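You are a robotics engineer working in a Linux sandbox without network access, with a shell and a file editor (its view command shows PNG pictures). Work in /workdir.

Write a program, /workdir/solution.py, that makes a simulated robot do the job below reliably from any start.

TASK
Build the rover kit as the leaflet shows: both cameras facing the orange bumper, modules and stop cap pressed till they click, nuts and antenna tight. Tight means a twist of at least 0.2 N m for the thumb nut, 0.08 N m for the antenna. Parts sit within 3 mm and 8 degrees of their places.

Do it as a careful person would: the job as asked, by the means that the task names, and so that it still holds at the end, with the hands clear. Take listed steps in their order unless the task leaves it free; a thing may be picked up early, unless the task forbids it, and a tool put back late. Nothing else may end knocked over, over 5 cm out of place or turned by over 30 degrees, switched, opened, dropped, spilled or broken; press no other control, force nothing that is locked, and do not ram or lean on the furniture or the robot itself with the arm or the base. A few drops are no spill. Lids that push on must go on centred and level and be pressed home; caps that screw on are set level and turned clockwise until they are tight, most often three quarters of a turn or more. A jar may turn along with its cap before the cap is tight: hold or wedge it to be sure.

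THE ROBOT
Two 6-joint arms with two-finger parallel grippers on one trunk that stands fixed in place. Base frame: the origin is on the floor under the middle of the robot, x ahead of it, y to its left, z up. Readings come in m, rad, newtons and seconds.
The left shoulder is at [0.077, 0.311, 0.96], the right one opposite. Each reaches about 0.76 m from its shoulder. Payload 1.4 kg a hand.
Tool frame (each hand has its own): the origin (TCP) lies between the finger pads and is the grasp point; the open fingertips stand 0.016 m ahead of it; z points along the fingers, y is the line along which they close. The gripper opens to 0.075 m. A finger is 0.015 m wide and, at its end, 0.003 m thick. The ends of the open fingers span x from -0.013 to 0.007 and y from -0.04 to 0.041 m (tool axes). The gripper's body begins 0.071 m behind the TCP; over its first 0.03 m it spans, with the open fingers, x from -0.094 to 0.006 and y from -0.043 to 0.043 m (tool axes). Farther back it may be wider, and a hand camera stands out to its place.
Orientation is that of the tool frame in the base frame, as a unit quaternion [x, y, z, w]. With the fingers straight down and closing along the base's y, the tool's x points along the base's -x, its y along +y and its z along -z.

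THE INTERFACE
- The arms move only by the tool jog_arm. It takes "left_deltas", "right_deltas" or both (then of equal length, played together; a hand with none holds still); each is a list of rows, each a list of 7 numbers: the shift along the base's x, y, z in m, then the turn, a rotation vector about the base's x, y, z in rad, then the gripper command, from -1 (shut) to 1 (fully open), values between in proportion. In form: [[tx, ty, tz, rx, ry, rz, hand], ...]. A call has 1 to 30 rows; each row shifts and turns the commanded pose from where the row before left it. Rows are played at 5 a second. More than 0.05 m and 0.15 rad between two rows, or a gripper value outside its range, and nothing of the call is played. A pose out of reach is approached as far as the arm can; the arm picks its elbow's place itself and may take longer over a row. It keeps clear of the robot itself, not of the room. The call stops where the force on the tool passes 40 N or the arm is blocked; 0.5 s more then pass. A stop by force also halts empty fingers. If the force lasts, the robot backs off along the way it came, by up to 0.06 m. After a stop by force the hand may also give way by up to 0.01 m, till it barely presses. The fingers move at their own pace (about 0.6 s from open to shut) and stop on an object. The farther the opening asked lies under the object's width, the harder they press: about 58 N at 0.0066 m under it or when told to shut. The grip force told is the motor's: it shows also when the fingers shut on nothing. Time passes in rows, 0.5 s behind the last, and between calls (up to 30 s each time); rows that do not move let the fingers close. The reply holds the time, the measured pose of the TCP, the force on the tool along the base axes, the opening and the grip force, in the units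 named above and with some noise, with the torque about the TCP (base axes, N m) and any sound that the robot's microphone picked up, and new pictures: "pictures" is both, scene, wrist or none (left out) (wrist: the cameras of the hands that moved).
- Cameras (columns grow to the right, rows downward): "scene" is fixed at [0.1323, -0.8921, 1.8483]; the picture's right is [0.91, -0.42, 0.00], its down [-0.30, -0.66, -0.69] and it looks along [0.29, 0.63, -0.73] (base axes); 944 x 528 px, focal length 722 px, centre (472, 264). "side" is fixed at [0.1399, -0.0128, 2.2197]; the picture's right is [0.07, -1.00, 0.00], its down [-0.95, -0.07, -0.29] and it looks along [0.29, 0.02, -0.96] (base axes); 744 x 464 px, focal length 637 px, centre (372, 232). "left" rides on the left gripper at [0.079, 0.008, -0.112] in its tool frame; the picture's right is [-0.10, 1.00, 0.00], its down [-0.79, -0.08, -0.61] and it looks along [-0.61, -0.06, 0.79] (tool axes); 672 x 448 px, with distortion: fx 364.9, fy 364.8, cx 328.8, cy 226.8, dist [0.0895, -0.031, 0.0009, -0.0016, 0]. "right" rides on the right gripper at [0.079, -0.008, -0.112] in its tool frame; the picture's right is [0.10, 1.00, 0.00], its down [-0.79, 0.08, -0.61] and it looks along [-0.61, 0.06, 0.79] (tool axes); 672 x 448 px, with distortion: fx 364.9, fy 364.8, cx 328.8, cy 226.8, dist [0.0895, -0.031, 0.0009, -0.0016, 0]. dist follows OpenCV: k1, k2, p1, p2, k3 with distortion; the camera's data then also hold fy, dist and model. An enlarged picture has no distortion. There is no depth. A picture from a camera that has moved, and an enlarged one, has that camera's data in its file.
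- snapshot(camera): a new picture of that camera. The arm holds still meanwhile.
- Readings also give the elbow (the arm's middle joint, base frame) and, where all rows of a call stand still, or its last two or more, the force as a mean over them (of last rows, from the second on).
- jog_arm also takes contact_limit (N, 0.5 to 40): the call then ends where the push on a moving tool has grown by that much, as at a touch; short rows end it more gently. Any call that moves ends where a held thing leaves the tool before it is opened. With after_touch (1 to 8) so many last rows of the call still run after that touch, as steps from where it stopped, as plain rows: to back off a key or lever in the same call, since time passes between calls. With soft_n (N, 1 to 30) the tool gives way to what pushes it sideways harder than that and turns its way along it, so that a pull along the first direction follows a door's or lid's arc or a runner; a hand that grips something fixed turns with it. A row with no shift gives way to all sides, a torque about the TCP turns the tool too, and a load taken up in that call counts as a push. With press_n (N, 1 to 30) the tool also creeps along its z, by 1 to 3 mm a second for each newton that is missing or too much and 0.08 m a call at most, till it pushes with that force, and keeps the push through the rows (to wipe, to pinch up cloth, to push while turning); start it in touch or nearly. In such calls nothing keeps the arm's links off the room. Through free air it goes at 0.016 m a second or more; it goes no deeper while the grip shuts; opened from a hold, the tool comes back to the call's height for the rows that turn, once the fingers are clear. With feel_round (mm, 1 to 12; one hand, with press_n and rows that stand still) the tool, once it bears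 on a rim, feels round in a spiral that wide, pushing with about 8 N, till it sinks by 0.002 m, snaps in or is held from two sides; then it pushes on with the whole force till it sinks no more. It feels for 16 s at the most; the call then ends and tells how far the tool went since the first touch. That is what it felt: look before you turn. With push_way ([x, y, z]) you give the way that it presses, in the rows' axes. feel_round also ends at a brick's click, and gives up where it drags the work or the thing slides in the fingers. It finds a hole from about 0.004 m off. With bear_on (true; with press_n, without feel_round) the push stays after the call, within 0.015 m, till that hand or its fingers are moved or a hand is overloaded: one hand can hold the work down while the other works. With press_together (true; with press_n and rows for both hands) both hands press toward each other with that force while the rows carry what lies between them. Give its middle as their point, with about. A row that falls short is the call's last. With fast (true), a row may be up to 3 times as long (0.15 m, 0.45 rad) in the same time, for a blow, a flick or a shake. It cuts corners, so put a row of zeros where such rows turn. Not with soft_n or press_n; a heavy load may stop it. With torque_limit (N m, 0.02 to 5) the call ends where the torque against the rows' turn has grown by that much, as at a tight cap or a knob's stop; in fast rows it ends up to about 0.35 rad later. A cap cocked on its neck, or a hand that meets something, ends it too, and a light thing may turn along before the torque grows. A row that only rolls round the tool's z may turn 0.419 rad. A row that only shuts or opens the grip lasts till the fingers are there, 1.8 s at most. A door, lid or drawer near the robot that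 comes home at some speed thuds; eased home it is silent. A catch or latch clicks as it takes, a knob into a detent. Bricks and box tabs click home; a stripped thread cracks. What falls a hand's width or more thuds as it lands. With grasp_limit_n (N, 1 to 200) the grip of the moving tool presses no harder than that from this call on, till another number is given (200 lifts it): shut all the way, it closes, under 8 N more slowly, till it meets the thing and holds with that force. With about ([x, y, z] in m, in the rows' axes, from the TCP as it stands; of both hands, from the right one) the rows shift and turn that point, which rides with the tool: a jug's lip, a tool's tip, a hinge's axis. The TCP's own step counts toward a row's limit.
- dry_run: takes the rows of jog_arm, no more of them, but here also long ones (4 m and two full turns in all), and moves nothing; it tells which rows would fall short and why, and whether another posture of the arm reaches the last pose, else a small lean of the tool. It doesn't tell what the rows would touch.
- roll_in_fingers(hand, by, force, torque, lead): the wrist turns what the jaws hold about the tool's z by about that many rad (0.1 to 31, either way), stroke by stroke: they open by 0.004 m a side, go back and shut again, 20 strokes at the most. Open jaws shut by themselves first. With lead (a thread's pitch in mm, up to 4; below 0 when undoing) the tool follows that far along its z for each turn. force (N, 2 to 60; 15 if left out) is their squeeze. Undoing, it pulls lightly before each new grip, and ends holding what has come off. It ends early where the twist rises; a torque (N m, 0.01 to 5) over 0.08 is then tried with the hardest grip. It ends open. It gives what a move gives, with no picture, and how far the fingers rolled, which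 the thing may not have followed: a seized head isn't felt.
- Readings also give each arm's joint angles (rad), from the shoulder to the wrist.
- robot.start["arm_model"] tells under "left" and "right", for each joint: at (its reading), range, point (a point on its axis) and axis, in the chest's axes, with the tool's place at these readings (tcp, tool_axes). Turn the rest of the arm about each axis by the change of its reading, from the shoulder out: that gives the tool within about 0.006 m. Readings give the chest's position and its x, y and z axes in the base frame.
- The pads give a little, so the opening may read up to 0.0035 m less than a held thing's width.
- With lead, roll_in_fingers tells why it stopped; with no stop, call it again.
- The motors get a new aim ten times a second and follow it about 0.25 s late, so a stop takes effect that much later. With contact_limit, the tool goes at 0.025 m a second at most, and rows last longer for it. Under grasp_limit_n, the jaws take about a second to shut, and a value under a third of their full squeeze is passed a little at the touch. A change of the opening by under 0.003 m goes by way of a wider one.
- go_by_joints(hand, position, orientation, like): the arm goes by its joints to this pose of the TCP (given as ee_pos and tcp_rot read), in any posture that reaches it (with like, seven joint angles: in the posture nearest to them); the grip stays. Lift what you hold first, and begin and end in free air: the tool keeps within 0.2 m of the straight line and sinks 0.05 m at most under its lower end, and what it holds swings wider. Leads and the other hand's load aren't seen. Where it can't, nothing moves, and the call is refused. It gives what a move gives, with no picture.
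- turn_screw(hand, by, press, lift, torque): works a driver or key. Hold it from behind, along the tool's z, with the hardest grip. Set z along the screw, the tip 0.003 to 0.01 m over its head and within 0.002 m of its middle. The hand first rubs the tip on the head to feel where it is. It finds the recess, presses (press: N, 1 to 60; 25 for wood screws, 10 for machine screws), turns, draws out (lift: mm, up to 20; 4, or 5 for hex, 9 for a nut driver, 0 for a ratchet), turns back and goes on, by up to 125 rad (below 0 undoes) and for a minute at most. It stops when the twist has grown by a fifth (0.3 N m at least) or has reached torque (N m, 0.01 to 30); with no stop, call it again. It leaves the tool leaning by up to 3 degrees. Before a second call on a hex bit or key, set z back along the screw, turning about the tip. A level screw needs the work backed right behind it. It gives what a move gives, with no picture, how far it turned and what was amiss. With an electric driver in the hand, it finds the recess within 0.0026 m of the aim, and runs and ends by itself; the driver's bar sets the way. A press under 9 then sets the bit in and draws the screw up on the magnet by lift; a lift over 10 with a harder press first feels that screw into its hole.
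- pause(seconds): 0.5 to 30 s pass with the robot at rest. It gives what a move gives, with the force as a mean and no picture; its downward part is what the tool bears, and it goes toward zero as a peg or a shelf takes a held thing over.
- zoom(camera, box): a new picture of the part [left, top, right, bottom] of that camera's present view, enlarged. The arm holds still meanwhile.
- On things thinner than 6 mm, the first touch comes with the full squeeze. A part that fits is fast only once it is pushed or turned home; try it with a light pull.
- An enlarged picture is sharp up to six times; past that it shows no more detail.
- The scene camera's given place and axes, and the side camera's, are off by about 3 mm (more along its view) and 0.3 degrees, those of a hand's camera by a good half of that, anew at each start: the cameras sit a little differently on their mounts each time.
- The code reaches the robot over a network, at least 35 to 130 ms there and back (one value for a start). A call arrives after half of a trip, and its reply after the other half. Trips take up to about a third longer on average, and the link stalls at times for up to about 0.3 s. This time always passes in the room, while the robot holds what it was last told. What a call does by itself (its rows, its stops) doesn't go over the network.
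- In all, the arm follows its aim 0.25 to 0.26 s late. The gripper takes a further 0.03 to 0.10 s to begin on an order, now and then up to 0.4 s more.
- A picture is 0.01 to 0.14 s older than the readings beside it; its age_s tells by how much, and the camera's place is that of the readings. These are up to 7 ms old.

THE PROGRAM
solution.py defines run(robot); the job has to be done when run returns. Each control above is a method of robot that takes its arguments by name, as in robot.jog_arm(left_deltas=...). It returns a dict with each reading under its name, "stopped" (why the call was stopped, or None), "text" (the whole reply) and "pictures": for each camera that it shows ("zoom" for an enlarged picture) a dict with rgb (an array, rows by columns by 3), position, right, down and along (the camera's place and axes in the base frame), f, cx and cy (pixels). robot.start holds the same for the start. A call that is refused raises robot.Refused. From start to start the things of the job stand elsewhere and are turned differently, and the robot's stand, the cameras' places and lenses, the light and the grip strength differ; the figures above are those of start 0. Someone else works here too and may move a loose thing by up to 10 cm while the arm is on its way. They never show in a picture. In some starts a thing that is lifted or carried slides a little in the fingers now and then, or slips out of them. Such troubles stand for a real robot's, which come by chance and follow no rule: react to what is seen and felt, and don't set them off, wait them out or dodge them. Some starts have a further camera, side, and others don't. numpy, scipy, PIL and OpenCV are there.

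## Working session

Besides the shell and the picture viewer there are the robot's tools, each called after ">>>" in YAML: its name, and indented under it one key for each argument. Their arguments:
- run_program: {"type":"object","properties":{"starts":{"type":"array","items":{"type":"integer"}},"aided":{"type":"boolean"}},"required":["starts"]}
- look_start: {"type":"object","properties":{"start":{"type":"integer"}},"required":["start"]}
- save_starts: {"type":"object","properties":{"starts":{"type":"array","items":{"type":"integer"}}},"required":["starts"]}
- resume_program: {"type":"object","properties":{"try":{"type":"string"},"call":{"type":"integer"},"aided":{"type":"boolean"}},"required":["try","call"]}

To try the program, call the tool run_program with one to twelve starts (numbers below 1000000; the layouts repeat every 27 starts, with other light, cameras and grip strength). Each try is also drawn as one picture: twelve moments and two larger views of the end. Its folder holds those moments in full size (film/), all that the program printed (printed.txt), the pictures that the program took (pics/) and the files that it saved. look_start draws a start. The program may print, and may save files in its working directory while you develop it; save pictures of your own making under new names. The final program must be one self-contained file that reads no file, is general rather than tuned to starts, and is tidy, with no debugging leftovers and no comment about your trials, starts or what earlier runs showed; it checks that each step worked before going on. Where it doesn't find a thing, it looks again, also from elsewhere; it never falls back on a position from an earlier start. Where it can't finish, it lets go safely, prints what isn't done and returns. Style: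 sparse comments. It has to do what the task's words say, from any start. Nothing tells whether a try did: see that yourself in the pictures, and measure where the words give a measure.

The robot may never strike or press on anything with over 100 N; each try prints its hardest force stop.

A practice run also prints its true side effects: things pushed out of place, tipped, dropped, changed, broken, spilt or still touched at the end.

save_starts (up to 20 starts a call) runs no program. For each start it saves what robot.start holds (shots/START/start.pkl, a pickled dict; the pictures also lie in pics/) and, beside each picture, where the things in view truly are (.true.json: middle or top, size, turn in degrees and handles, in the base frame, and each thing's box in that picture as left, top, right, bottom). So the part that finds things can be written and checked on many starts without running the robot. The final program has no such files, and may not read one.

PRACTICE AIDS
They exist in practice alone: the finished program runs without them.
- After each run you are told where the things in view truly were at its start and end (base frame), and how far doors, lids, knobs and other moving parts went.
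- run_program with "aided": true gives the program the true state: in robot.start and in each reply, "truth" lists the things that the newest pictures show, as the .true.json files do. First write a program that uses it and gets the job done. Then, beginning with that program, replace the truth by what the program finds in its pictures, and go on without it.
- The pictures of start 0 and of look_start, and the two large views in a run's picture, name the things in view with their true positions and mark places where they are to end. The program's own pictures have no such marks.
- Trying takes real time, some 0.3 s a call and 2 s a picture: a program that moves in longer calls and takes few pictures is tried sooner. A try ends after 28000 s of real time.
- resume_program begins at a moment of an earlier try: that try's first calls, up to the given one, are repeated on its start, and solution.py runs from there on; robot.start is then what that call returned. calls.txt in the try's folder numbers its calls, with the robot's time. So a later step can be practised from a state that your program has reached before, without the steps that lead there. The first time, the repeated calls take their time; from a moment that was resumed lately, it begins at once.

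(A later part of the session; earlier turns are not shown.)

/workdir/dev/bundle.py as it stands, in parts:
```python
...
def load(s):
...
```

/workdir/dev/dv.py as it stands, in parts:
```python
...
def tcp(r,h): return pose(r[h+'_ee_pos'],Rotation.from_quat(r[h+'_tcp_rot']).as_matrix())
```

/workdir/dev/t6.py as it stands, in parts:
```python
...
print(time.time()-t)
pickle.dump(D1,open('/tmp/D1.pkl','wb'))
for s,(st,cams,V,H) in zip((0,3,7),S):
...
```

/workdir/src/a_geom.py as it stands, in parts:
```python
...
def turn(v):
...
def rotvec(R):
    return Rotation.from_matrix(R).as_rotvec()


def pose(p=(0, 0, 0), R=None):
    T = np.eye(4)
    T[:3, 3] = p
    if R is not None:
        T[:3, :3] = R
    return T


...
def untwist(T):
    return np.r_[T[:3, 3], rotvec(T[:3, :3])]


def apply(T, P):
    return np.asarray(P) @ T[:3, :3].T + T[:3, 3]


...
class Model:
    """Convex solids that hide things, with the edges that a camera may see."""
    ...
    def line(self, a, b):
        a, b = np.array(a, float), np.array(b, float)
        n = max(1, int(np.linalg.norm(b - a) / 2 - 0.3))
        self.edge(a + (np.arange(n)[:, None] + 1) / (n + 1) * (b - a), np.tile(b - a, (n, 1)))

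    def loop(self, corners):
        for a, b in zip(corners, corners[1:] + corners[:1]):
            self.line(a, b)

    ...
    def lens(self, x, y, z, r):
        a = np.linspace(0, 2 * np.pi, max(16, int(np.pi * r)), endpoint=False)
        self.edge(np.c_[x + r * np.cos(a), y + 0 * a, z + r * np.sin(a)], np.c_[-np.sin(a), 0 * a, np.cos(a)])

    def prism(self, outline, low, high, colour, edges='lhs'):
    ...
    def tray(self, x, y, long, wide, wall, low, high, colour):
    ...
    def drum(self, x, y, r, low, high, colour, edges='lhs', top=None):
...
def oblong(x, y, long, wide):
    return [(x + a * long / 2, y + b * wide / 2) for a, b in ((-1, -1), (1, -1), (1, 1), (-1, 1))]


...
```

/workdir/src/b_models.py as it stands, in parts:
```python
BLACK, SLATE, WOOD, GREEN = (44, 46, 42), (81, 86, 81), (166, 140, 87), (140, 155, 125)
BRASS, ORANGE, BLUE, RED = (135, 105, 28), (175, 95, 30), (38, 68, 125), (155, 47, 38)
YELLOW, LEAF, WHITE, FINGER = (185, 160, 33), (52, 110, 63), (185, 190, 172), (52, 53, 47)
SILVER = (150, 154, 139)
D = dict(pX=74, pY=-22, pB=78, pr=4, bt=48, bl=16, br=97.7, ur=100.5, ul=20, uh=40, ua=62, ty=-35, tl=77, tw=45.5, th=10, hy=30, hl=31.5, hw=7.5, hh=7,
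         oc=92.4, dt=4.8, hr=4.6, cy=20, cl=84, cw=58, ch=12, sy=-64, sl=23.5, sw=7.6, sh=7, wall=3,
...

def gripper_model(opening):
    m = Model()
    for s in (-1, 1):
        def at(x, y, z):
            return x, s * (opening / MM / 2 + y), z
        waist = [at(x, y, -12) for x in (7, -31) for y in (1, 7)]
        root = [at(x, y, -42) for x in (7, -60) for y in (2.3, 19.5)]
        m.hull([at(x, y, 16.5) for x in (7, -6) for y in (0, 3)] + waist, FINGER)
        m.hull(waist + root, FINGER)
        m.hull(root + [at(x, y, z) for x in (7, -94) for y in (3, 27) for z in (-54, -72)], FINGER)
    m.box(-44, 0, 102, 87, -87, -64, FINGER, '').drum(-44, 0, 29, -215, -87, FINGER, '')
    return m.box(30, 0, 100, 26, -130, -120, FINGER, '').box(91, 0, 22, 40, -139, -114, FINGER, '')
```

```bash
cd /workdir; python3 - <<'E'
import pickle
D=pickle.load(open('/tmp/D1.pkl','rb'))
s=open('src/b_models.py').read()
head=s[:s.index('D = dict')]
tail=s[s.index('def gripper_model'):]
body='''
POSTS = ((-74, -22), (74, -22), (0, 78))
POST_TOP = 160


def base_model():
    m = Model().drum(0, 0, 97.5, 16.4, 48.3, BLACK).tray(0, -35, 77, 45.4, 2.9, 48.3, 58.5, BLACK)
    m.box(0, 30, 31.3, 7.4, 48.3, 56.2, BLACK)
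    rim = [(100.5 * np.cos(a), 100.5 * np.sin(a)) for a in np.linspace(-152, -28, 13) * DEG]
    m.prism(rim, 20.1, 40.5, ORANGE, '')
    for z in (20.1, 40.5):
        m.arc(0, 0, z, 100.5, -152, -28)
    for x, y in rim[::12]:
        m.line((x, y, 20.1), (x, y, 40.5))
    for x, y in POSTS:
        m.drum(x, y, 3.93, 48.3, 144, None, 's').drum(x, y, 3.8, 144, 157.5, None, 's')
        m.drum(x, y, 3.8, 157.5, POST_TOP, None, 'h', 2.5)
    return m


def deck_model(colour):
    m = Model().prism([(99.9 * np.cos(a), 99.9 * np.sin(a)) for a in (np.arange(8) + 0.5) * np.pi / 4], 0.1, 4.7, colour, 'lh')
    for x, y in POSTS:
        m.arc(x, y, 4.7, 4.6)
    return m


def kit_models():
    ply = deck_model(WOOD).tray(0, 20, 84, 58, 2.9, 4.7, 16.7, BLACK).box(0, -63.8, 23.4, 7.6, 4.7, 11.6, BLACK)
    top = deck_model(SLATE).drum(0, -40, 13.8, 4.7, 15.7, BLACK).drum(0, 26, 6.9, 4.7, 12, BLACK)
    top.tray(-46, 40, 21.5, 21.5, 2.9, 4.7, 22.4, BLACK)
    top.drum(46, 40, 4.8, 4.7, 8.4, BRASS).drum(46, 40, 2.35, 8.4, 16, BRASS, 'hs')
    short, long = Model().drum(0, 0, 8.85, 0, 36, BLUE), Model().drum(0, 0, 8.85, 0, 50, None)
    short.arc(0, 0, 36, 4.3)
    long.arc(0, 0, 50, 4.3)
    nut = Model().drum(0, 0, 7.75, 0, 5.6, BRASS, 'ls').drum(0, 0, 12.6, 5.6, 16, BRASS)
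    nut.arc(0, 0, 16, 3.9)
    stereo = Model().box(0, 0, 87.4, 23.4, 0.3, 25.7, SILVER).box(0, -12, 82, 0.6, 3.8, 22.2, BLACK, '')
    stereo.loop([(x, -12.3, z) for x, z in oblong(0, 13, 82, 18.4)])
    for x, r in ((-29.2, 6), (0, 3.3), (29.2, 6)):
        stereo.lens(x, -12.7, 13, r)
    mast = Model().box(0, 0, 13.4, 13.4, 0, 83, None, 'ls').box(0, 0, 39.4, 21.5, 83, 100.5, WHITE)
    mast.lens(0, -11.5, 91.5, 6.5)
    antenna = Model().drum(0, 0, 8.2, 0, 10.6, BRASS).drum(0, 0, 8.2, 10.6, 34, BLACK, 's')
    antenna.drum(0, 0, 8.2, 34, 39.5, BLACK, 's', 4.9).drum(0, 0, 4.9, 39.5, 87.5, BLACK, 'hs', 3.7)
    lidar = Model().drum(0, 0, 26.7, 0, 20, BLACK).drum(0, 0, 23.8, 20, 29.7, BLACK, 's').drum(0, 0, 25.2, 29.7, 36.1, BLUE)
    return {
        'base': base_model(), 'plywood deck': ply, 'top deck': top, 'short spacer': short, 'long spacer': long,
        'nut': nut, 'stereo camera': stereo, 'mast': mast, 'antenna': antenna, 'lidar': lidar,
        'battery': Model().box(0, 0, 68, 36, 1, 25, YELLOW),
        'computer': Model().box(0, 0, 74.2, 48.2, 0.9, 25.1, LEAF),
        'driver': Model().box(0, 0, 49.4, 33.4, 0.3, 15.5, RED).box(0, 0, 26, 22, 15.5, 25, None, ''),
        'stop cap': Model().drum(0, 0, 10.6, 0, 11.8, YELLOW, 'ls').drum(0, 0, 14.6, 11.8, 20.5, RED),
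        'rack': Model().box(0, 0, 374.3, 51.6, 0, 8, WOOD).tray(161.5, 0, 20.5, 20.5, 3, 8, 22.5, WOOD),
        'bars': Model().box(-45, 0, 9, 118, 0, 16, None, '').box(45, 0, 9, 118, 0, 16, None, ''),
    }


'''
open('src/b_models.py','w').write(head+body+tail)
E
cat > src/d_arm.py <<'E'
# ---------------------------------------------------------------- kinematics

# With all joints at zero the upper arm stands upright and the fingers point ahead.
JOINT_POINTS = np.array([[0, 0, 0], [0.02, 0, 0], [0.02, 0, 0.264], [0.265, 0, 0.324], [0.3389, 0, 0.324], [0.3389, 0, 0.324]])
JOINT_AXES = np.array([[0, 0, 1], [0, 1, 0], [0, 1, 0], [0, 1, 0], [0, 0, 1], [1, 0, 0]], float)
AHEAD = np.array([[0, 0, 1], [0, 1, 0], [-1, 0, 0]], float)
WRIST = np.array([-0.044, 0, -0.1664])
LOWEST = np.array([-1.6, -1.535, -1.25, -1.535, -1.535, -2.059])
HIGHEST = np.array([1.6, 2.059, 1.483, 1.535, 1.535, 2.059])


def aim(heading, tilt, roll=0.0):
    """Tool orientation: fingers tilted from straight down toward a heading, then rolled."""
    return turn((0, 0, heading)) @ turn((0, np.pi / 2 - tilt, 0)) @ AHEAD @ turn((0, 0, roll))


class Chain:
    def __init__(self, root):
        self.root = np.asarray(root, float)

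    def forward(self, q):
        """The tool's pose, and each joint's point and axis."""
        R, t, points, axes = np.eye(3), self.root, [], []
        for p, a, angle in zip(JOINT_POINTS, JOINT_AXES, q):
            points.append(R @ p + t)
            axes.append(R @ a)
            R = R @ turn(a * angle)
            t = points[-1] - R @ p
        return pose(points[-1] - R @ AHEAD @ WRIST, R @ AHEAD), np.array(points), np.array(axes)

    def jacobian(self, q):
        T, points, axes = self.forward(q)
        return np.vstack([np.cross(axes, T[:3, 3] - points).T, axes.T])

    def inverse(self, T):
        """Joint angles with the elbow up, and the least room that any joint has left (below 0: out of reach)."""
        w = apply(T, WRIST) - self.root
        heading = np.arctan2(w[1], w[0])
        R = turn((0, 0, -heading)) @ T[:3, :3] @ AHEAD.T
        pitch, side = np.arctan2(-R[2, 0], R[0, 0]), np.arcsin(np.clip(R[1, 0], -1, 1))
        pitch += 2 * np.pi * (pitch < -np.pi / 2)
        r, z = np.hypot(w[0], w[1]) - 0.02 - 0.0739 * np.cos(pitch), w[2] + 0.0739 * np.sin(pitch)
        upper, fore = 0.264, np.hypot(0.245, 0.06)
        c = (r * r + z * z - upper ** 2 - fore ** 2) / (2 * upper * fore)
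        bend = np.arccos(np.clip(c, -1, 1))
        shoulder = np.arctan2(r, z) - np.arctan2(fore * np.sin(bend), upper + fore * np.cos(bend))
        elbow = bend - np.arctan2(0.245, 0.06)
        q = np.array([heading, shoulder, elbow, pitch - shoulder - elbow, side, np.arctan2(-R[1, 2], R[1, 1])])
        return q, min((q - LOWEST).min(), (HIGHEST - q).min()) - 5 * max(c - 1, 0)
E
cd dev; cat > t8.py <<'E'
from dv import *
def qs(r,h):
    q=np.array(r[h+'_joint angles'])[[0,1,3,4,5,6]]-[0,0,np.pi/2,0,np.pi/2,0]
    return q*([-1,1,1,1,1,-1] if h=='left' else [1,1,1,1,-1,1])
ch={'left':Chain((0.06,0.3,0.96)),'right':Chain((0.06,-0.3,0.96))}
if __name__=='__main__':
  E=[]
  for run in ('006_start0','006_start3','007_start0','008_start0'):
    for n,tag,k,r in pickle.load(open(f'../runs/{run}/log.pkl','rb')):
        if n!='jog_arm': continue
        for h in ch:
            if h+'_deltas' not in k: continue
            q=qs(r,h); T=ch[h].forward(q)[0]; e=untwist(inv(T)@tcp(r,h)); q2,m=ch[h].inverse(T)
            E.append(np.r_[e*1000,np.abs(q2-q).max(),m])
  E=np.array(E); print(E.mean(0),E.std(0),E.min(0),E.max(0),sep='\n')
E
python3 t8.py
```

```text
[ 0.0033  0.0343  0.0157 -0.0585  0.1141  0.0356  0.      0.7411]
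[0.3437 0.3052 0.2515 1.1228 1.3122 1.1326 0.     0.2499]
[-1.2148 -0.6556 -0.6677 -3.9771 -3.5485 -2.9963  0.      0.015 ]
[0.7998 0.8408 0.7138 2.3899 3.6852 2.8583 0.     1.3182]
```

```bash
cd /workdir/dev; cat > e6.py <<'E'
import pickle
def qs(r,h):
    q=np.array(r[h+'_joint angles'])[[0,1,3,4,5,6]]-[0,0,np.pi/2,0,np.pi/2,0]
    return q*([-1,1,1,1,1,-1] if h=='left' else [1,1,1,1,-1,1])
def tcp(r,h): return pose(r[h+'_ee_pos'],Rotation.from_quat(r[h+'_tcp_rot']).as_matrix())
def run(robot):
    ch={'left':Chain((0.06,0.3,0.96)),'right':Chain((0.06,-0.3,0.96))}
    cmd={h:tcp(robot.start,h) for h in ch}
    log=[]
    def go(Q,n=1,hold=0,tag='',**k):
        rows={}
        for h in ch:
            T=ch[h].forward(Q[h])[0]
            d=np.r_[T[:3,3]-cmd[h][:3,3],rotvec(T[:3,:3]@cmd[h][:3,:3].T)]/n
            rows[h+'_deltas']=[list(map(float,d))+[1.0]]*n+[[0,0,0,0,0,0,1.0]]*hold
            cmd[h]=T
        r=robot.jog_arm(**rows,**k); log.append((tag,{h:Q[h].copy() for h in ch},r))
    Q={'left':ch['left'].inverse(pose((0.55,0.15,0.95),aim(-0.3,0.7)))[0],'right':ch['right'].inverse(pose((0.47,-0.2,0.9),aim(0.25,0.45)))[0]}
    go(Q,20,tag='in')
    for i in range(3): log.append(('pause',dict(Q),robot.pause(seconds=1.0)))
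    for s,n in ((1,14),(-1,20),(1,14)):
        for i in range(n):
            Q={h:Q[h]+s*0.003*np.array([1,1,-1,1,1,1]) for h in Q}
            go(Q,tag='stair',**({'pictures':'wrist'} if i%3==1 else {}))
    rng=np.random.default_rng(0); Q0=dict(Q)
    for i in range(60):
        Q={h:Q[h]+np.clip(rng.normal(size=6),-2,2)*(0.005,0.012,0.03)[i%3]-0.2*(Q[h]-Q0[h]) for h in Q}
        go(Q,n=2,hold=(0,2)[i//30],tag='rand',**({'pictures':'wrist'} if i%5==0 else {}))
        if i%10==9: log.append(('pause',dict(Q),robot.pause(seconds=1.0)))
    log.append(('start',None,robot.start))
    pickle.dump(log,open('log.pkl','wb'))
E
cat ../src/a_geom.py ../src/d_arm.py e6.py > ../solution.py; (for i in $(seq 12); do sleep 10; top -bn1 | head -12 | tail -6; done > /tmp/top.txt 2>&1 &)
```

```text
(no output)
```

>>> run_program:
  starts: [0]

```text
start 0: the program ran to its end; ended at 127 s after 118 calls; force stops 0; side effects: none; picture: runs/009_start0/film.png
truly, at the start (base frame, m): rover base middle [0.635, 0.035, 0.82], turned -88.0 degrees; short spacer middle [0.468, 0.217, 0.766], turned -91.0 degrees; long spacer middle [0.466, 0.083, 0.773], turned -91.0 degrees; short spacer middle [0.467, 0.173, 0.766], turned -91.0 degrees; long spacer middle [0.465, 0.038, 0.773], turned -91.0 degrees; short spacer middle [0.466, 0.128, 0.766], turned -91.0 degrees; long spacer middle [0.464, -0.007, 0.773], turned -91.0 degrees; plywood deck middle [0.694, 0.268, 0.764], turned -87.0 degrees; top deck middle [0.677, -0.204, 0.767], turned -89.0 degrees; rover battery middle [0.482, 0.305, 0.753], turned -94.0 degrees; rover computer middle [0.611, 0.434, 0.753], turned -78.0 degrees; camera mast middle [0.462, -0.105, 0.799], turned -91.0 degrees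; motor driver middle [0.517, 0.421, 0.752], turned -72.0 degrees; stereo camera middle [0.451, -0.23, 0.753], turned -113.0 degrees; thumb nut middle [0.466, -0.328, 0.748], turned 163.0 degrees; thumb nut middle [0.514, -0.376, 0.748], turned -170.0 degrees
truly, at the end (base frame, m): rover base middle [0.635, 0.035, 0.82], turned -88.0 degrees; short spacer middle [0.468, 0.217, 0.766], turned -91.0 degrees; long spacer middle [0.466, 0.083, 0.773], turned -91.0 degrees; short spacer middle [0.467, 0.173, 0.766], turned -91.0 degrees; long spacer middle [0.465, 0.038, 0.773], turned -91.0 degrees; short spacer middle [0.466, 0.128, 0.766], turned -91.0 degrees; long spacer middle [0.464, -0.007, 0.773], turned -91.0 degrees; plywood deck middle [0.694, 0.268, 0.764], turned -87.0 degrees; top deck middle [0.677, -0.204, 0.767], turned -89.0 degrees; rover battery middle [0.482, 0.305, 0.753], turned -94.0 degrees; rover computer middle [0.611, 0.434, 0.753], turned -78.0 degrees; camera mast middle [0.462, -0.105, 0.799], turned -91.0 degrees; motor driver middle [0.517, 0.421, 0.752], turned -72.0 degrees; stereo camera middle [0.451, -0.23, 0.753], turned -113.0 degrees; thumb nut middle [0.466, -0.328, 0.748], turned 163.0 degrees; thumb nut middle [0.514, -0.376, 0.748], turned -170.0 degrees
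```

```bash
cd /workdir/dev; head -20 /tmp/top.txt; python3 -c "import matplotlib" ; cat > t9.py <<'E'
from t8 import *
L=pickle.load(open('../runs/009_start0/log.pkl','rb'))
def fine(r,h):
    q=qs(r,h); T=tcp(r,h); F=ch[h].forward(q)[0]; J=ch[h].jacobian(q)
    e=np.r_[T[:3,3]-F[:3,3],rotvec(T[:3,:3]@F[:3,:3].T)]
    W=np.diag(1/np.array([1e-4]*3+[1.2e-3]*3)**2)
    return q+np.linalg.solve(J.T@W@J+np.eye(6)/5e-4**2,J.T@W@e)
if __name__=='__main__':
  h='left'; q0=L[0][1][h]
  for tag,Q,r in L[:52]:
    print(tag[:2],((Q[h]-q0)*1000)[0].round(0),((fine(r,h)-Q[h])*1000).round(1),r[h+'_contact_force'],((fine(r,'right')-Q['right'])*1000).round(1))
E
python3 t9.py
```

```text
  PID USER      PR  NI    VIRT    RES    SHR S  %CPU  %MEM     TIME+ COMMAND
   15 root      20   0       0      0      0 I   4.8   0.0   0:00.78 rcu_preem+
    1 root      10 -10   67560  12868   9636 S   0.0   0.3   0:17.42 process_a+
    2 root      20   0       0      0      0 S   0.0   0.0   0:00.00 kthreadd
    3 root      20   0       0      0      0 S   0.0   0.0   0:00.00 pool_work+
    4 root       0 -20       0      0      0 I   0.0   0.0   0:00.00 kworker/R+
  PID USER      PR  NI    VIRT    RES    SHR S  %CPU  %MEM     TIME+ COMMAND
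    1 root      10 -10   67044  12528   9636 S   4.8   0.3   0:17.45 process_a+
    2 root      20   0       0      0      0 S   0.0   0.0   0:00.00 kthreadd
    3 root      20   0       0      0      0 S   0.0   0.0   0:00.00 pool_work+
    4 root       0 -20       0      0      0 I   0.0   0.0   0:00.00 kworker/R+
    5 root       0 -20       0      0      0 I   0.0   0.0   0:00.00 kworker/R+
  PID USER      PR  NI    VIRT    RES    SHR S  %CPU  %MEM     TIME+ COMMAND
    1 root      10 -10   67556  12860   9636 S   0.0   0.3   0:17.49 process_a+
    2 root      20   0       0      0      0 S   0.0   0.0   0:00.00 kthreadd
    3 root      20   0       0      0      0 S   0.0   0.0   0:00.00 pool_work+
    4 root       0 -20       0      0      0 I   0.0   0.0   0:00.00 kworker/R+
    5 root       0 -20       0      0      0 I   0.0   0.0   0:00.00 kworker/R+
  PID USER      PR  NI    VIRT    RES    SHR S  %CPU  %MEM     TIME+ COMMAND
 1958 agent     20   0    8484   5564   3308 R   4.9   0.1   0:00.01 top
in 0.0 [ -0.4 -11.2  18.9  -9.6  -4.5   2.3] [-0.7, 1.5, 0.6] [  0.  -10.7   9.2   3.8   6.5   0.5]
pa 0.0 [ -0.5 -12.4  19.4  -9.5  -4.8   2.5] [-2.0, 1.1, -0.6] [ -0.4 -11.8   9.7   3.6   6.2   0.5]
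pa 0.0 [ -0.6 -12.2  19.2  -9.7  -4.8   2.5] [-1.4, 0.9, -0.2] [  0.2 -11.7   9.5   3.5   5.7   0.5]
pa 0.0 [ -0.6 -12.2  19.2  -9.7  -4.8   2.5] [-1.5, 0.9, -0.9] [  0.2 -11.7   9.5   3.5   5.7   0.5]
st 3.0 [-1.9 -4.   3.5 -0.  -4.5  1.4] [-4.4, 0.7, -1.9] [  2.1 -11.   10.6   0.5   0.8   0.7]
st 6.0 [-0.6 -7.7  6.9 -3.6 -8.7  3.4] [-1.4, -0.3, 0.1] [  1.1 -11.8  11.1  -2.3  -0.4  -0.5]
st 9.0 [-0.9 -6.7  4.8 -1.2 -4.8  0.5] [-2.1, 1.0, -0.6] [ -1.4 -10.    7.3   0.3  -0.3  -3.3]
st 12.0 [  0.9 -10.5   9.7  -5.9  -7.9   1.3] [-1.8, 1.1, 0.1] [  1.3 -12.4  10.   -2.7  -5.1  -1.5]
st 15.0 [-1.6 -9.8  8.4 -4.  -2.6 -1.8] [-0.7, -0.3, 0.3] [-0.6 -9.9  4.8  0.1 -6.2 -2.3]
st 18.0 [ -1.4 -11.3  10.6  -5.1  -2.    2.4] [-2.5, 0.8, -1.4] [  0.1 -11.9   8.1  -3.   -9.2  -2.2]
st 21.0 [ 0.4 -8.9 12.1 -9.4 -8.2  4.3] [-3.1, 0.0, 0.1] [-3.1 -8.5  4.2  0.9 -7.4 -0.6]
st 24.0 [-3.3 -6.7  2.9  1.3 -4.3  3.2] [-6.5, 2.2, -2.2] [ -3.7 -12.    6.8  -4.2  -0.9  -3.4]
st 27.0 [-0.7 -9.3  5.5 -2.1 -8.4  1.5] [-1.1, 0.6, -0.4] [ -2.9 -14.2   9.8  -5.6  -6.1  -2.2]
st 30.0 [-1.5 -8.   4.9 -2.7 -3.3 -1.4] [-2.2, 0.7, -0.8] [-3.4 -7.1  4.5 -3.3 -3.1 -0.3]
st 33.0 [-3.8 -4.8  3.1 -4.1 -2.8  2.4] [-7.2, 3.0, -2.8] [-1.1 -7.2  5.9 -4.6 -3.6 -1.6]
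st 36.0 [-2.3 -5.3  5.3 -6.1  1.8 -0.4] [-5.1, 0.6, -1.4] [ -0.8 -10.7   8.9  -6.6  -6.4   0.3]
st 39.0 [-0.4 -9.7  8.9 -8.8 -3.8 -1.3] [-0.1, -0.6, 0.2] [-1.4 -7.2  4.9 -1.2 -5.4  2.3]
st 42.0 [ -0.4 -10.1  10.2  -9.7  -4.5   4.3] [-2.1, 0.3, -0.6] [ 1.2 -8.6  6.1 -4.1 -6.9 -0.3]
st 39.0 [-2.4 -7.6  7.1 -4.8 -0.6  5.5] [-5.1, 0.7, -2.3] [-0.2 -4.2  2.3 -1.5 -2.8  1.4]
st 36.0 [ 2.3 -3.   1.8 -1.7 -4.6  5.2] [-6.5, 1.6, -1.0] [ 3.  -1.6  0.7  1.1 -1.4  4.4]
st 33.0 [ 4.3 -0.2 -2.2  1.5 -1.2  6.5] [-1.5, -0.3, 0.1] [ 1.9  0.2  4.2 -2.   0.3  3.6]
st 30.0 [ 3.2  2.6 -4.9  4.8  0.6  2.2] [-4.0, 1.7, -0.6] [4.7 2.9 1.  1.1 1.3 6.5]
st 27.0 [ 4.   4.1 -1.4 -3.9  1.4  7.4] [2.3, -1.3, 0.4] [ 2.1  6.  -1.8  4.1  6.8  4.6]
st 24.0 [ 2.7  6.   0.8 -4.   2.8  1.5] [2.5, 0.3, 0.9] [ 5.2  5.8 -1.1  1.   3.8  3.7]
st 21.0 [ 4.1  6.9 -2.1 -0.9 -2.6  4.3] [2.4, 0.0, 0.4] [ 2.7  7.3 -3.6  4.1  6.9  1.7]
st 18.0 [ 3.2  9.9 -5.1  2.1  1.6  5.5] [0.7, 0.0, 0.1] [ 6.   4.9 -0.3  1.6  1.8  6.7]
st 15.0 [ 4.  11.5 -8.7  6.5  1.5  3.4] [0.0, 0.7, -1.8] [ 2.2  4.  -2.2  4.8  6.   5.7]
st 12.0 [ 1.6  2.9  3.3 -3.2  6.3  6.3] [0.5, -0.3, -1.0] [ 2.1  3.5  3.3 -1.5  5.4  3.4]
st 9.0 [ 3.5  6.7 -0.2 -0.9  0.3  9.4] [-0.1, 0.4, 0.0] [1.  3.5 1.1 2.  8.8 3.4]
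st 6.0 [ 3.1  9.  -3.2  2.2  3.5  3.6] [0.5, -0.1, -0.4] [ 3.2 -0.9  8.2 -3.4  6.5  2.6]
st 3.0 [ 5.4  5.6  0.9 -3.9 -2.5  6.4] [2.4, 0.1, -0.2] [2.1 2.9 3.9 0.8 9.6 4.4]
st 0.0 [ 3.4  7.  -0.2 -1.1  2.4  6.2] [1.9, -0.4, 1.2] [4.3 0.5 2.5 2.4 5.6 3.7]
st -3.0 [ 4.7  6.8 -3.2  1.9 -5.5  7.4] [2.2, -0.8, 0.5] [ 6.6 -1.7  6.5 -1.8  1.3  6.2]
st -6.0 [ 2.4  8.  -4.6  3.3  1.4  5.5] [0.4, -0.3, -0.9] [3.6 2.2 3.3 1.7 5.6 6.5]
st -9.0 [ 3.3 10.2 -7.5  6.9 -0.8  3.3] [1.0, 0.1, 0.1] [ 3.2  2.   3.6 -1.2  5.9  3.5]
st -12.0 [ 0.5 11.4 -8.6  6.5  3.1  4.4] [6.2, -1.8, 1.8] [3.6 5.  0.9 1.9 8.8 3.6]
st -15.0 [ 2.8  6.   0.2  0.6 -0.4  0.3] [2.4, -0.6, 0.6] [3.6 1.  4.5 1.5 6.7 4.5]
st -18.0 [ 1.2  7.5 -2.6  3.6  4.7  5.4] [0.1, 1.4, -1.4] [ 5.4 -0.4  3.6 -2.7  2.2  5.5]
st -15.0 [ 1.4  0.6  5.6 -1.6  1.5  3.3] [6.1, -2.0, 1.6] [ 3.4 -2.1  5.1 -1.9  0.7  2.6]
st -12.0 [ 0.1 -1.2  8.6  0.4 -1.3  0.6] [-6.4, 2.1, -1.9] [ 4.1 -5.9  7.8 -4.6 -3.1 -0.2]
st -9.0 [-1.5 -4.7  5.2 -0.5 -2.6  3.5] [-1.9, 0.4, -1.2] [ 0.9 -6.1  2.1  1.1 -3.3 -1.4]
st -6.0 [-0.7 -7.4  7.9 -3.8 -5.7  3.6] [-0.2, 0.1, 0.9] [ 1.5 -9.5  5.  -1.7 -6.4 -2.5]
st -3.0 [-2.  -7.7  6.6 -1.8  0.5  2.4] [-2.5, 0.4, -0.8] [ 1.5 -7.9  7.4 -5.3 -9.5 -2.3]
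st 0.0 [ 0.5 -7.9  7.8 -4.7 -4.5  0.7] [-3.4, 1.1, -0.8] [ -0.7 -10.6   9.5  -6.2  -3.2  -1.6]
st 3.0 [  0.2 -10.2   9.9  -6.   -4.8   3.3] [-2.1, 1.2, -0.7] [ 2.3 -7.9  7.3 -5.6 -6.3  2.5]
st 6.0 [-3.3 -4.5  7.  -8.7  1.2  0.4] [-2.1, 0.4, 0.5] [  1.7 -10.6   8.6  -7.6 -11.3   1.5]
st 9.0 [  0.2  -7.5   9.8 -11.8  -4.4   0.5] [-4.3, 0.8, -2.7] [ 0.1 -3.6  0.7 -0.9 -5.5 -1.6]
st 12.0 [-0.1 -6.1  8.2 -9.2 -2.8  2.3] [-3.6, -0.2, -1.7] [ 2.6 -6.9  3.6 -3.9 -8.3 -1.5]
st 15.0 [  0.6  -8.9  10.6 -12.8  -7.6   3.5] [-2.7, -0.4, -0.7] [  2.1  -9.1   4.6  -5.1 -11.   -1.2]
st 18.0 [-4.1 -9.9 10.8 -8.8 -1.5  3.6] [-6.6, 2.6, -1.9] [  2.2  -5.5  -0.3  -0.4 -11.    1.8]
st 21.0 [ -0.  -14.1  13.9 -11.8  -8.4   2.5] [-1.2, -0.2, -0.4] [ 1.3 -7.8  2.6 -2.8  2.1 -1.6]
st 24.0 [-1.3 -6.7  5.9 -1.7 -0.8  1.2] [-6.9, 1.1, -1.4] [ 0.1 -9.9  5.8 -6.3 -3.1 -3.2]Traceback (most recent call last):
  File "<string>", line 1, in <module>
    import matplotlib
ModuleNotFoundError: No module named 'matplotlib'
```

```bash
cd /workdir/dev; cat > t10.py <<'E'
from t9 import *
for i,(tag,Q,r) in enumerate(L[:-1]):
    if i<4 or 10<i<34 or i>52:
      s=tag[:2]
      for h in ch:
        T=ch[h].forward(Q[h])[0]; F=ch[h].forward(fine(r,h))[0]; P=ch[h].forward(L[max(i-1,0)][1][h])[0]
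        s+=' | %s  e %s %s'%(' '.join('%5.1f'%x for x in (T[:3,3]-P[:3,3])*1000),' '.join('%5.1f'%x for x in (F[:3,3]-T[:3,3])*1000),' '.join('%4.0f'%x for x in rotvec(F[:3,:3]@T[:3,:3].T)*1000))
      print(s)
E
python3 t10.py
```

```text
in |   0.0   0.0   0.0  e  -2.6  -0.1  -0.3   -2   -1   -5 |   0.0   0.0   0.0  e  -3.2   0.4   1.2    5    4    2
pa |   0.0   0.0   0.0  e  -2.8  -0.1   0.0   -3   -2   -5 |   0.0   0.0   0.0  e  -3.2   0.1   1.5    5    3    2
pa |   0.0   0.0   0.0  e  -2.7  -0.2   0.0   -3   -2   -6 |   0.0   0.0   0.0  e  -3.2   0.3   1.5    5    2    2
pa |   0.0   0.0   0.0  e  -2.7  -0.2   0.0   -3   -2   -6 |   0.0   0.0   0.0  e  -3.2   0.3   1.5    5    2    2
st |   0.6   2.1  -0.7  e  -1.5  -1.9   2.1   -2   -2   -8 |  -0.5   1.8  -0.5  e   0.2  -1.9   3.0    0  -10   -1
st |   0.6   2.1  -0.7  e  -1.2  -1.5   2.8   -7   -4   -7 |  -0.5   1.8  -0.5  e  -0.1  -2.5   3.0   -4  -11   -3
st |   0.6   2.1  -0.7  e  -0.8  -1.2   2.5   -5   -5   -2 |  -0.5   1.8  -0.5  e   0.4  -1.9   1.7   -1   -6   -4
st |   0.6   2.1  -0.7  e  -0.4  -2.3   1.7   -2   -5   -7 |  -0.5   1.8  -0.5  e   0.1  -1.2   1.3   -2   -7   -1
st |   0.6   2.1  -0.7  e  -0.1  -0.9   1.4   -0   -6   -1 |  -0.5   1.8  -0.5  e  -0.0  -1.5   2.0   -3  -10   -4
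st |   0.6   2.1  -0.7  e  -0.4  -0.8   2.5   -6   -8   -2 |  -0.5   1.8  -0.5  e  -0.3  -1.5   1.5   -3   -4   -6
st |   0.5   2.1  -0.7  e  -0.4  -0.7   2.4   -3   -9   -7 |  -0.5   1.8  -0.4  e  -0.1  -0.7   1.8   -4   -8   -1
st |  -0.5  -2.1   0.7  e  -0.8  -0.9   1.7    1   -6   -7 |   0.5  -1.8   0.4  e   0.1  -0.5   1.0   -1   -4   -3
st |  -0.6  -2.1   0.7  e   0.1   0.6   1.0   -1   -2   -5 |   0.5  -1.8   0.5  e  -0.7   1.1   0.4    0    1   -2
st |  -0.6  -2.1   0.7  e   0.8   2.1   0.7    3   -2   -2 |   0.5  -1.8   0.5  e  -1.1   0.7  -1.2    1    3   -1
st |  -0.6  -2.1   0.7  e   0.6   1.7  -0.1    2    2    2 |   0.5  -1.8   0.5  e  -1.4   2.2  -1.5    2    6   -1
st |  -0.6  -2.1   0.7  e   1.7   2.2  -1.0    5   -2   -1 |   0.5  -1.8   0.5  e  -1.4   1.9  -2.1    6   10    1
st |  -0.6  -2.1   0.7  e   1.0   1.7  -2.8    4    2    3 |   0.5  -1.8   0.5  e  -1.1   2.8  -2.1    3    7    3
st |  -0.6  -2.1   0.7  e   1.1   1.6  -2.5    2    4   -1 |   0.5  -1.8   0.5  e  -1.0   2.2  -2.1    5    9    4
st |  -0.6  -2.1   0.7  e   1.2   1.9  -3.2    6    5   -0 |   0.5  -1.8   0.5  e  -1.4   2.9  -1.9    3    7    1
st |  -0.6  -2.1   0.7  e   1.2   2.2  -3.2    6    8    2 |   0.5  -1.8   0.5  e  -1.3   1.9  -1.2    6    9   -0
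st |  -0.6  -2.1   0.7  e   0.4   2.1  -2.2    9    1    1 |   0.5  -1.8   0.5  e  -1.4   1.7  -2.3    5    7    1
st |  -0.7  -2.1   0.7  e   0.8   2.1  -3.1    8    4   -4 |   0.5  -1.8   0.5  e  -1.5   1.7  -1.8    8    9    2
st |  -0.7  -2.1   0.7  e   0.8   2.2  -3.6    7    6    3 |   0.4  -1.8   0.5  e  -2.2   2.0  -1.9    6    6    4
st |  -0.7  -2.1   0.7  e   1.3   2.4  -2.6    3    2   -1 |   0.4  -1.8   0.5  e  -2.2   2.2  -2.4    8   10    2
st |  -0.7  -2.1   0.7  e   0.9   2.3  -3.2    7    4    0 |   0.4  -1.8   0.5  e  -2.0   2.5  -1.1    5    7    3
st |  -0.7  -2.1   0.7  e   0.8   1.7  -2.4    2    5   -4 |   0.4  -1.9   0.5  e  -2.2   2.8  -1.2    3    4    2
st |  -0.7  -2.0   0.7  e   0.8   1.5  -2.7    6    5   -1 |   0.4  -1.9   0.5  e  -2.1   2.3  -2.0    6    9    0
ra |   1.8 -14.7   8.0  e   0.5   3.0  -1.7    5    1    1 |  -4.7  -0.8  -5.4  e   0.4   1.1   3.9    5  -14   -1
ra |  13.8  11.6   9.0  e  -0.6   0.5   1.0    2    0    2 |   1.7 -11.6   4.3  e  -1.1   0.1  -1.1   -4    1    5
ra |  -5.9  -1.1  -5.4  e   1.9   1.4   1.7    2   -9    1 |  -1.1   6.2  -1.5  e  -0.4  -1.0   1.0   -4   -1   -2
ra |   3.0  11.6  -9.9  e   0.1  -0.6   4.8   -1   -9   -4 |  -1.0  -9.1  -3.3  e  -1.2   2.5   1.3    6   -3    5
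ra | -12.6  -4.5  -0.3  e  -1.0   2.6  -1.6    0    6   -4 |  -0.1  24.2 -16.9  e  -1.1  -0.2   2.6    0   -2    1
ra |  -0.0   1.7  -1.2  e  -0.4   1.5   0.2   -3    3   -3 |   0.6  -2.8   0.5  e  -1.7   2.1   2.0    4   -1    1
ra |  -7.0  -7.7  -7.9  e   1.3   0.6   4.2   -2  -16   -1 |   2.9  -1.5  -1.0  e  -2.6   1.5   0.7   -2   -1    6
ra |  21.3   1.5  30.8  e  -2.6  -0.2  -4.3    1   13   -3 |   4.7  -5.2  12.3  e  -1.4   1.7  -1.6   -3    8    5
ra |  -3.4  -5.0  -4.5  e  -0.0   1.7   0.9   -0   -3    0 |  -4.3   1.2   1.5  e  -0.2   0.0  -2.4   -0    1   -1
pa |   0.0   0.0   0.0  e  -0.0   1.7   0.8    0   -3    0 |   0.0   0.0   0.0  e  -0.2   0.0  -2.4   -1    1   -1
ra |   2.4   4.5  -6.9  e  -1.2  -0.4   3.2   -0   -5   -6 |   7.1  -8.3   3.6  e  -3.0   1.0  -2.6    2    8    4
ra |  -6.1  16.0 -25.2  e   0.3  -0.7   3.5   -7  -13   -6 |  -5.0 -23.4 -17.2  e   1.5   1.1   2.1   -2  -14    3
ra |   1.4  -3.1   7.2  e  -1.0   0.2  -0.5    3    1   -6 |   1.9   5.2   5.9  e  -1.1  -1.6  -1.9   -3    5   -7
ra |   7.5  -1.8  10.2  e  -0.7   0.2  -3.1    2    7   -3 |  -6.5   0.1  -1.6  e  -0.4   0.3  -1.9   -2    3   -6
ra |  -5.4  30.3 -25.9  e   2.2  -0.7   5.0   -3  -12   -5 |   7.8   4.0  17.0  e  -1.6   1.0  -3.7    5    9   -4
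ra |  -2.1  -8.6   6.1  e   0.8   3.1  -2.8    3    1   -0 |  -0.8   0.9  -2.7  e  -1.3   0.8  -1.8    5    6   -5
ra |  -3.8  -1.7   2.5  e   0.2   2.3  -3.0    7    2   -1 |   3.9  -0.5   1.0  e  -2.3   1.2  -1.1    2    4    2
ra |   9.2   4.2  12.6  e  -0.6  -1.0  -2.5    6    4   -3 |  -3.3   4.9 -17.5  e  -0.5   0.7   1.4   -0   -4   -2
ra |  -3.5  -7.0   2.1  e  -0.4   1.5  -4.0    5    6    0 |  -1.9   2.0   3.4  e   0.6  -0.2  -1.8   -7   -0   -5
ra |   4.0  -6.4  11.3  e  -2.1   2.2  -5.7   -3   15    3 |  12.0  -5.8  16.4  e  -1.7   2.2  -3.9    1    7    1
pa |   0.0   0.0   0.0  e  -2.0   2.2  -5.7   -3   15    3 |   0.0   0.0   0.0  e  -1.9   2.7  -4.3    2    8    3
ra |   0.1  25.3  -4.5  e  -0.8  -0.3  -1.4   -4    1   -9 |   4.9   1.4 -19.5  e  -1.6   0.9   2.3   -7   -0    0
ra |  -3.7  -6.6  -1.3  e   0.4   2.7  -1.9    5   -2    1 |  -2.5   0.9   1.4  e  -0.8   0.9  -0.3   -2    2   -1
ra |  -0.2 -11.5  -3.0  e  -0.2   2.7   2.0    5   -4    1 |   0.0  12.9   2.6  e  -2.9  -0.8  -2.8   -5   14   -1
ra |  -1.2  -3.3  19.7  e  -0.0   2.2  -6.2    6   10   -7 |  16.6  -4.1  28.9  e  -2.3   2.9  -4.3    0   12    3
ra |   1.1  -6.4  -3.3  e  -0.4   2.0  -1.4    1    1    0 |  -6.2  -1.6  -3.3  e   0.6   1.0  -1.5   -4    2    1
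ra |   3.4   3.4  -7.3  e  -1.4  -0.9   3.8    3   -4   -6 |  -6.1  -0.0   0.9  e  -0.7   1.2  -2.5   -7    0    2
ra |  -7.5  11.9   1.6  e   2.4  -0.9  -3.5    8    3   -6 |  -1.0 -15.2 -12.4  e  -1.0   2.4   2.4    6   -7   10
ra |  -0.5  -4.2  -3.0  e   1.0   1.0  -3.4    5    3    1 |  -4.6   5.6   2.8  e  -0.0  -0.6  -2.5   -5   -0   -1
ra |   0.1  -5.9   1.3  e  -0.1   2.0  -3.3    4   11    2 |  -0.5  11.8   0.7  e  -0.8  -1.4  -2.6   -8    4   -3
ra |   1.9  18.2  -1.8  e  -0.3   0.6   4.1    2  -11   -4 |  -8.4  25.5   3.5  e  -1.2  -1.3  -3.1   -7    5   -2
pa |   0.0   0.0   0.0  e   0.0   0.3   3.1    2   -9   -4 |   0.0   0.0   0.0  e  -1.2  -1.4  -3.2   -7    5   -2
ra |  -2.8 -12.3  -8.5  e   0.0   0.8   4.6   -1   -8   -0 |  -1.3  -3.4   1.5  e   0.8   1.0  -1.1   -5   -7   -4
ra |   5.2  -0.0  -2.8  e  -1.2   0.6   3.2   -9   -2   -0 |   5.8  -1.6  -1.7  e  -1.5   2.2   3.1   -2   -5   -1
ra |   5.1 -24.8  20.6  e  -1.4   0.3  -5.4    2   11    1 |  -0.0  11.6   8.6  e  -2.2  -2.0  -3.5  -11   13   -7
ra |  -2.7   3.3  -2.2  e  -0.5  -0.4  -2.0    0    5   -2 |  -0.8  -8.9  -5.0  e  -1.0   2.3   0.7   -2   -5    3
ra |  -6.2  -4.7  -6.3  e   1.2   0.5   0.4   -0   -5   -3 |  -2.4  -5.6  -1.3  e   0.2   1.2   1.2   -5   -7   -3
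ra | -11.6 -11.4 -33.3  e   1.1  -0.3   3.6   -7   -3   -5 |  -3.0  -9.0  -6.9  e  -2.5   0.1  -1.6   -3   10   -5
ra |   0.7   3.5   2.7  e   0.4  -1.2  -0.1   -3   -2   -1 |  -3.7  -0.1  -0.2  e  -0.7   0.7  -1.6    1    3    3
ra |   4.0   8.3  -1.5  e  -0.4  -0.0   1.6   -4   -4   -3 |  -3.7  -0.9  -4.9  e  -2.0   0.3  -1.8    4    3    0
ra | -11.7 -20.6 -14.7  e   0.9   1.4   3.9    6  -10   -3 | -10.4 -20.6 -22.3  e   0.2   2.1   3.4    8  -12    2
ra |   6.2   1.8  11.8  e  -0.8   0.1  -2.0    1    9   -0 |   3.2   2.6   3.4  e  -1.1   0.1   1.0    5   -0    0
pa |   0.0   0.0   0.0  e  -0.8   0.1  -2.0    1    9   -0 |   0.0   0.0   0.0  e  -1.1   0.1   1.0    5   -1    0
ra |   2.3   4.3  -3.7  e   0.0  -0.0   1.9   -0   -4   -4 |  -1.8  -2.8   1.9  e  -0.3   1.6  -1.5    3    3    5
ra |   5.9   4.2   9.4  e  -1.7  -0.3  -3.9    2   12    3 |  -9.1 -24.8 -10.8  e  -0.0   3.4  -0.3    5   -5    0
ra |   0.3   5.1   2.6  e  -0.9  -1.0  -5.3   -1    9   -3 |   5.4   9.1   6.9  e  -1.8  -1.1  -2.5   -5    7   -5
ra |   7.6  11.0  -0.5  e  -1.8  -0.2   1.0   -1   -1   -6 |   1.9   6.8   4.1  e  -2.5  -1.6  -3.2  -11   11   -1
ra | -11.0  -0.3 -26.1  e   1.5   2.0   5.5   -2  -12    2 |  14.7  10.5  20.1  e  -2.3   0.3  -2.2    6    9   -5
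ra |  -1.5  -1.5   5.3  e   0.8   1.8  -0.8    2    0   -2 |  -2.1   3.6  -1.1  e  -0.4  -0.3  -0.8   -6    1    0
ra |   4.2  -1.7   9.9  e  -2.1   1.5  -5.6    6   10   -5 |   2.7   9.6   5.8  e  -3.6  -1.5  -4.4   -9   15    1
ra | -14.6   5.1 -17.3  e  -1.1   1.7  -1.2   -2    3   -7 |  -5.3   7.4  -7.6  e  -1.5  -0.3  -1.6   -0    6    5
ra |   3.9  -2.0   9.7  e  -0.9   3.4  -2.7    0    8   -2 |   1.6  -1.3   0.8  e  -2.6  -0.0  -2.4   -0    8    0
ra |   6.2 -10.0  10.1  e  -0.9   4.0  -2.9    3    5   -2 |   7.8   2.1   6.0  e  -2.6  -0.1  -1.5    3   12   -1
pa |   0.0   0.0   0.0  e  -1.0   3.9  -2.7    3    5   -2 |   0.0   0.0   0.0  e  -2.5  -0.1  -1.5    3   11    1
ra | -13.3 -11.2  20.9  e  -0.7   0.9  -2.7   -4    6    0 |  10.7   6.9   3.4  e  -1.4  -2.4   1.8   -6   -2   -7
ra |   3.9  -0.2   3.0  e  -1.8   1.5  -3.9   11    8   -1 |  -7.4  -1.3  -7.1  e   1.3  -0.5   3.3   -3  -12   -4
ra |   5.8  -3.2  12.3  e  -2.1   1.8  -5.6    5   17    3 |  -6.0  -9.1  -4.4  e   1.4   1.8   2.7   -7  -10    3
ra |  -0.6  28.8 -17.9  e   1.0   1.4   1.2    3   -6   -3 |  21.3  -3.7  18.5  e  -3.9   0.7  -4.2   -8   12   -2
ra |   2.9  -1.8  -1.1  e  -1.1   1.8   1.3   -4   -2   -3 |  -5.8   2.3  -2.7  e  -0.5  -0.3  -0.7   -4    1   -3
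ra |  -2.1  -6.0  -9.5  e  -0.1   2.5   3.2   -1   -5    4 |  -1.9  -0.3  -4.2  e   0.3   0.2   2.3   -4   -7    1
ra |   2.7   5.6  28.1  e  -0.5  -0.1  -6.1   -2    8   -7 |  10.8  10.3   8.1  e  -2.4  -0.4   1.5   -7    2   -2
ra |  -0.4   1.1  -3.5  e  -1.1  -0.0  -2.2    1    4   -6 |  -5.4  -2.5   2.4  e  -1.1   0.8  -3.2   -6    1   -1
ra |   4.8  -2.3  -5.0  e  -1.4   1.3   2.1   -2    0   -2 |  -3.5 -11.9  -2.6  e  -0.3   2.8  -1.1    1   -2    2
ra |   4.7   0.2  -0.5  e  -1.8   1.8   1.2   -4    3   -9 | -11.5  -1.2  15.4  e   1.5   1.7  -2.8   -8   -4    6
pa |   0.0   0.0   0.0  e  -1.8   1.8   1.2   -4    3   -9 |   0.0   0.0   0.0  e   1.5   1.7  -2.8   -8   -4    6
```

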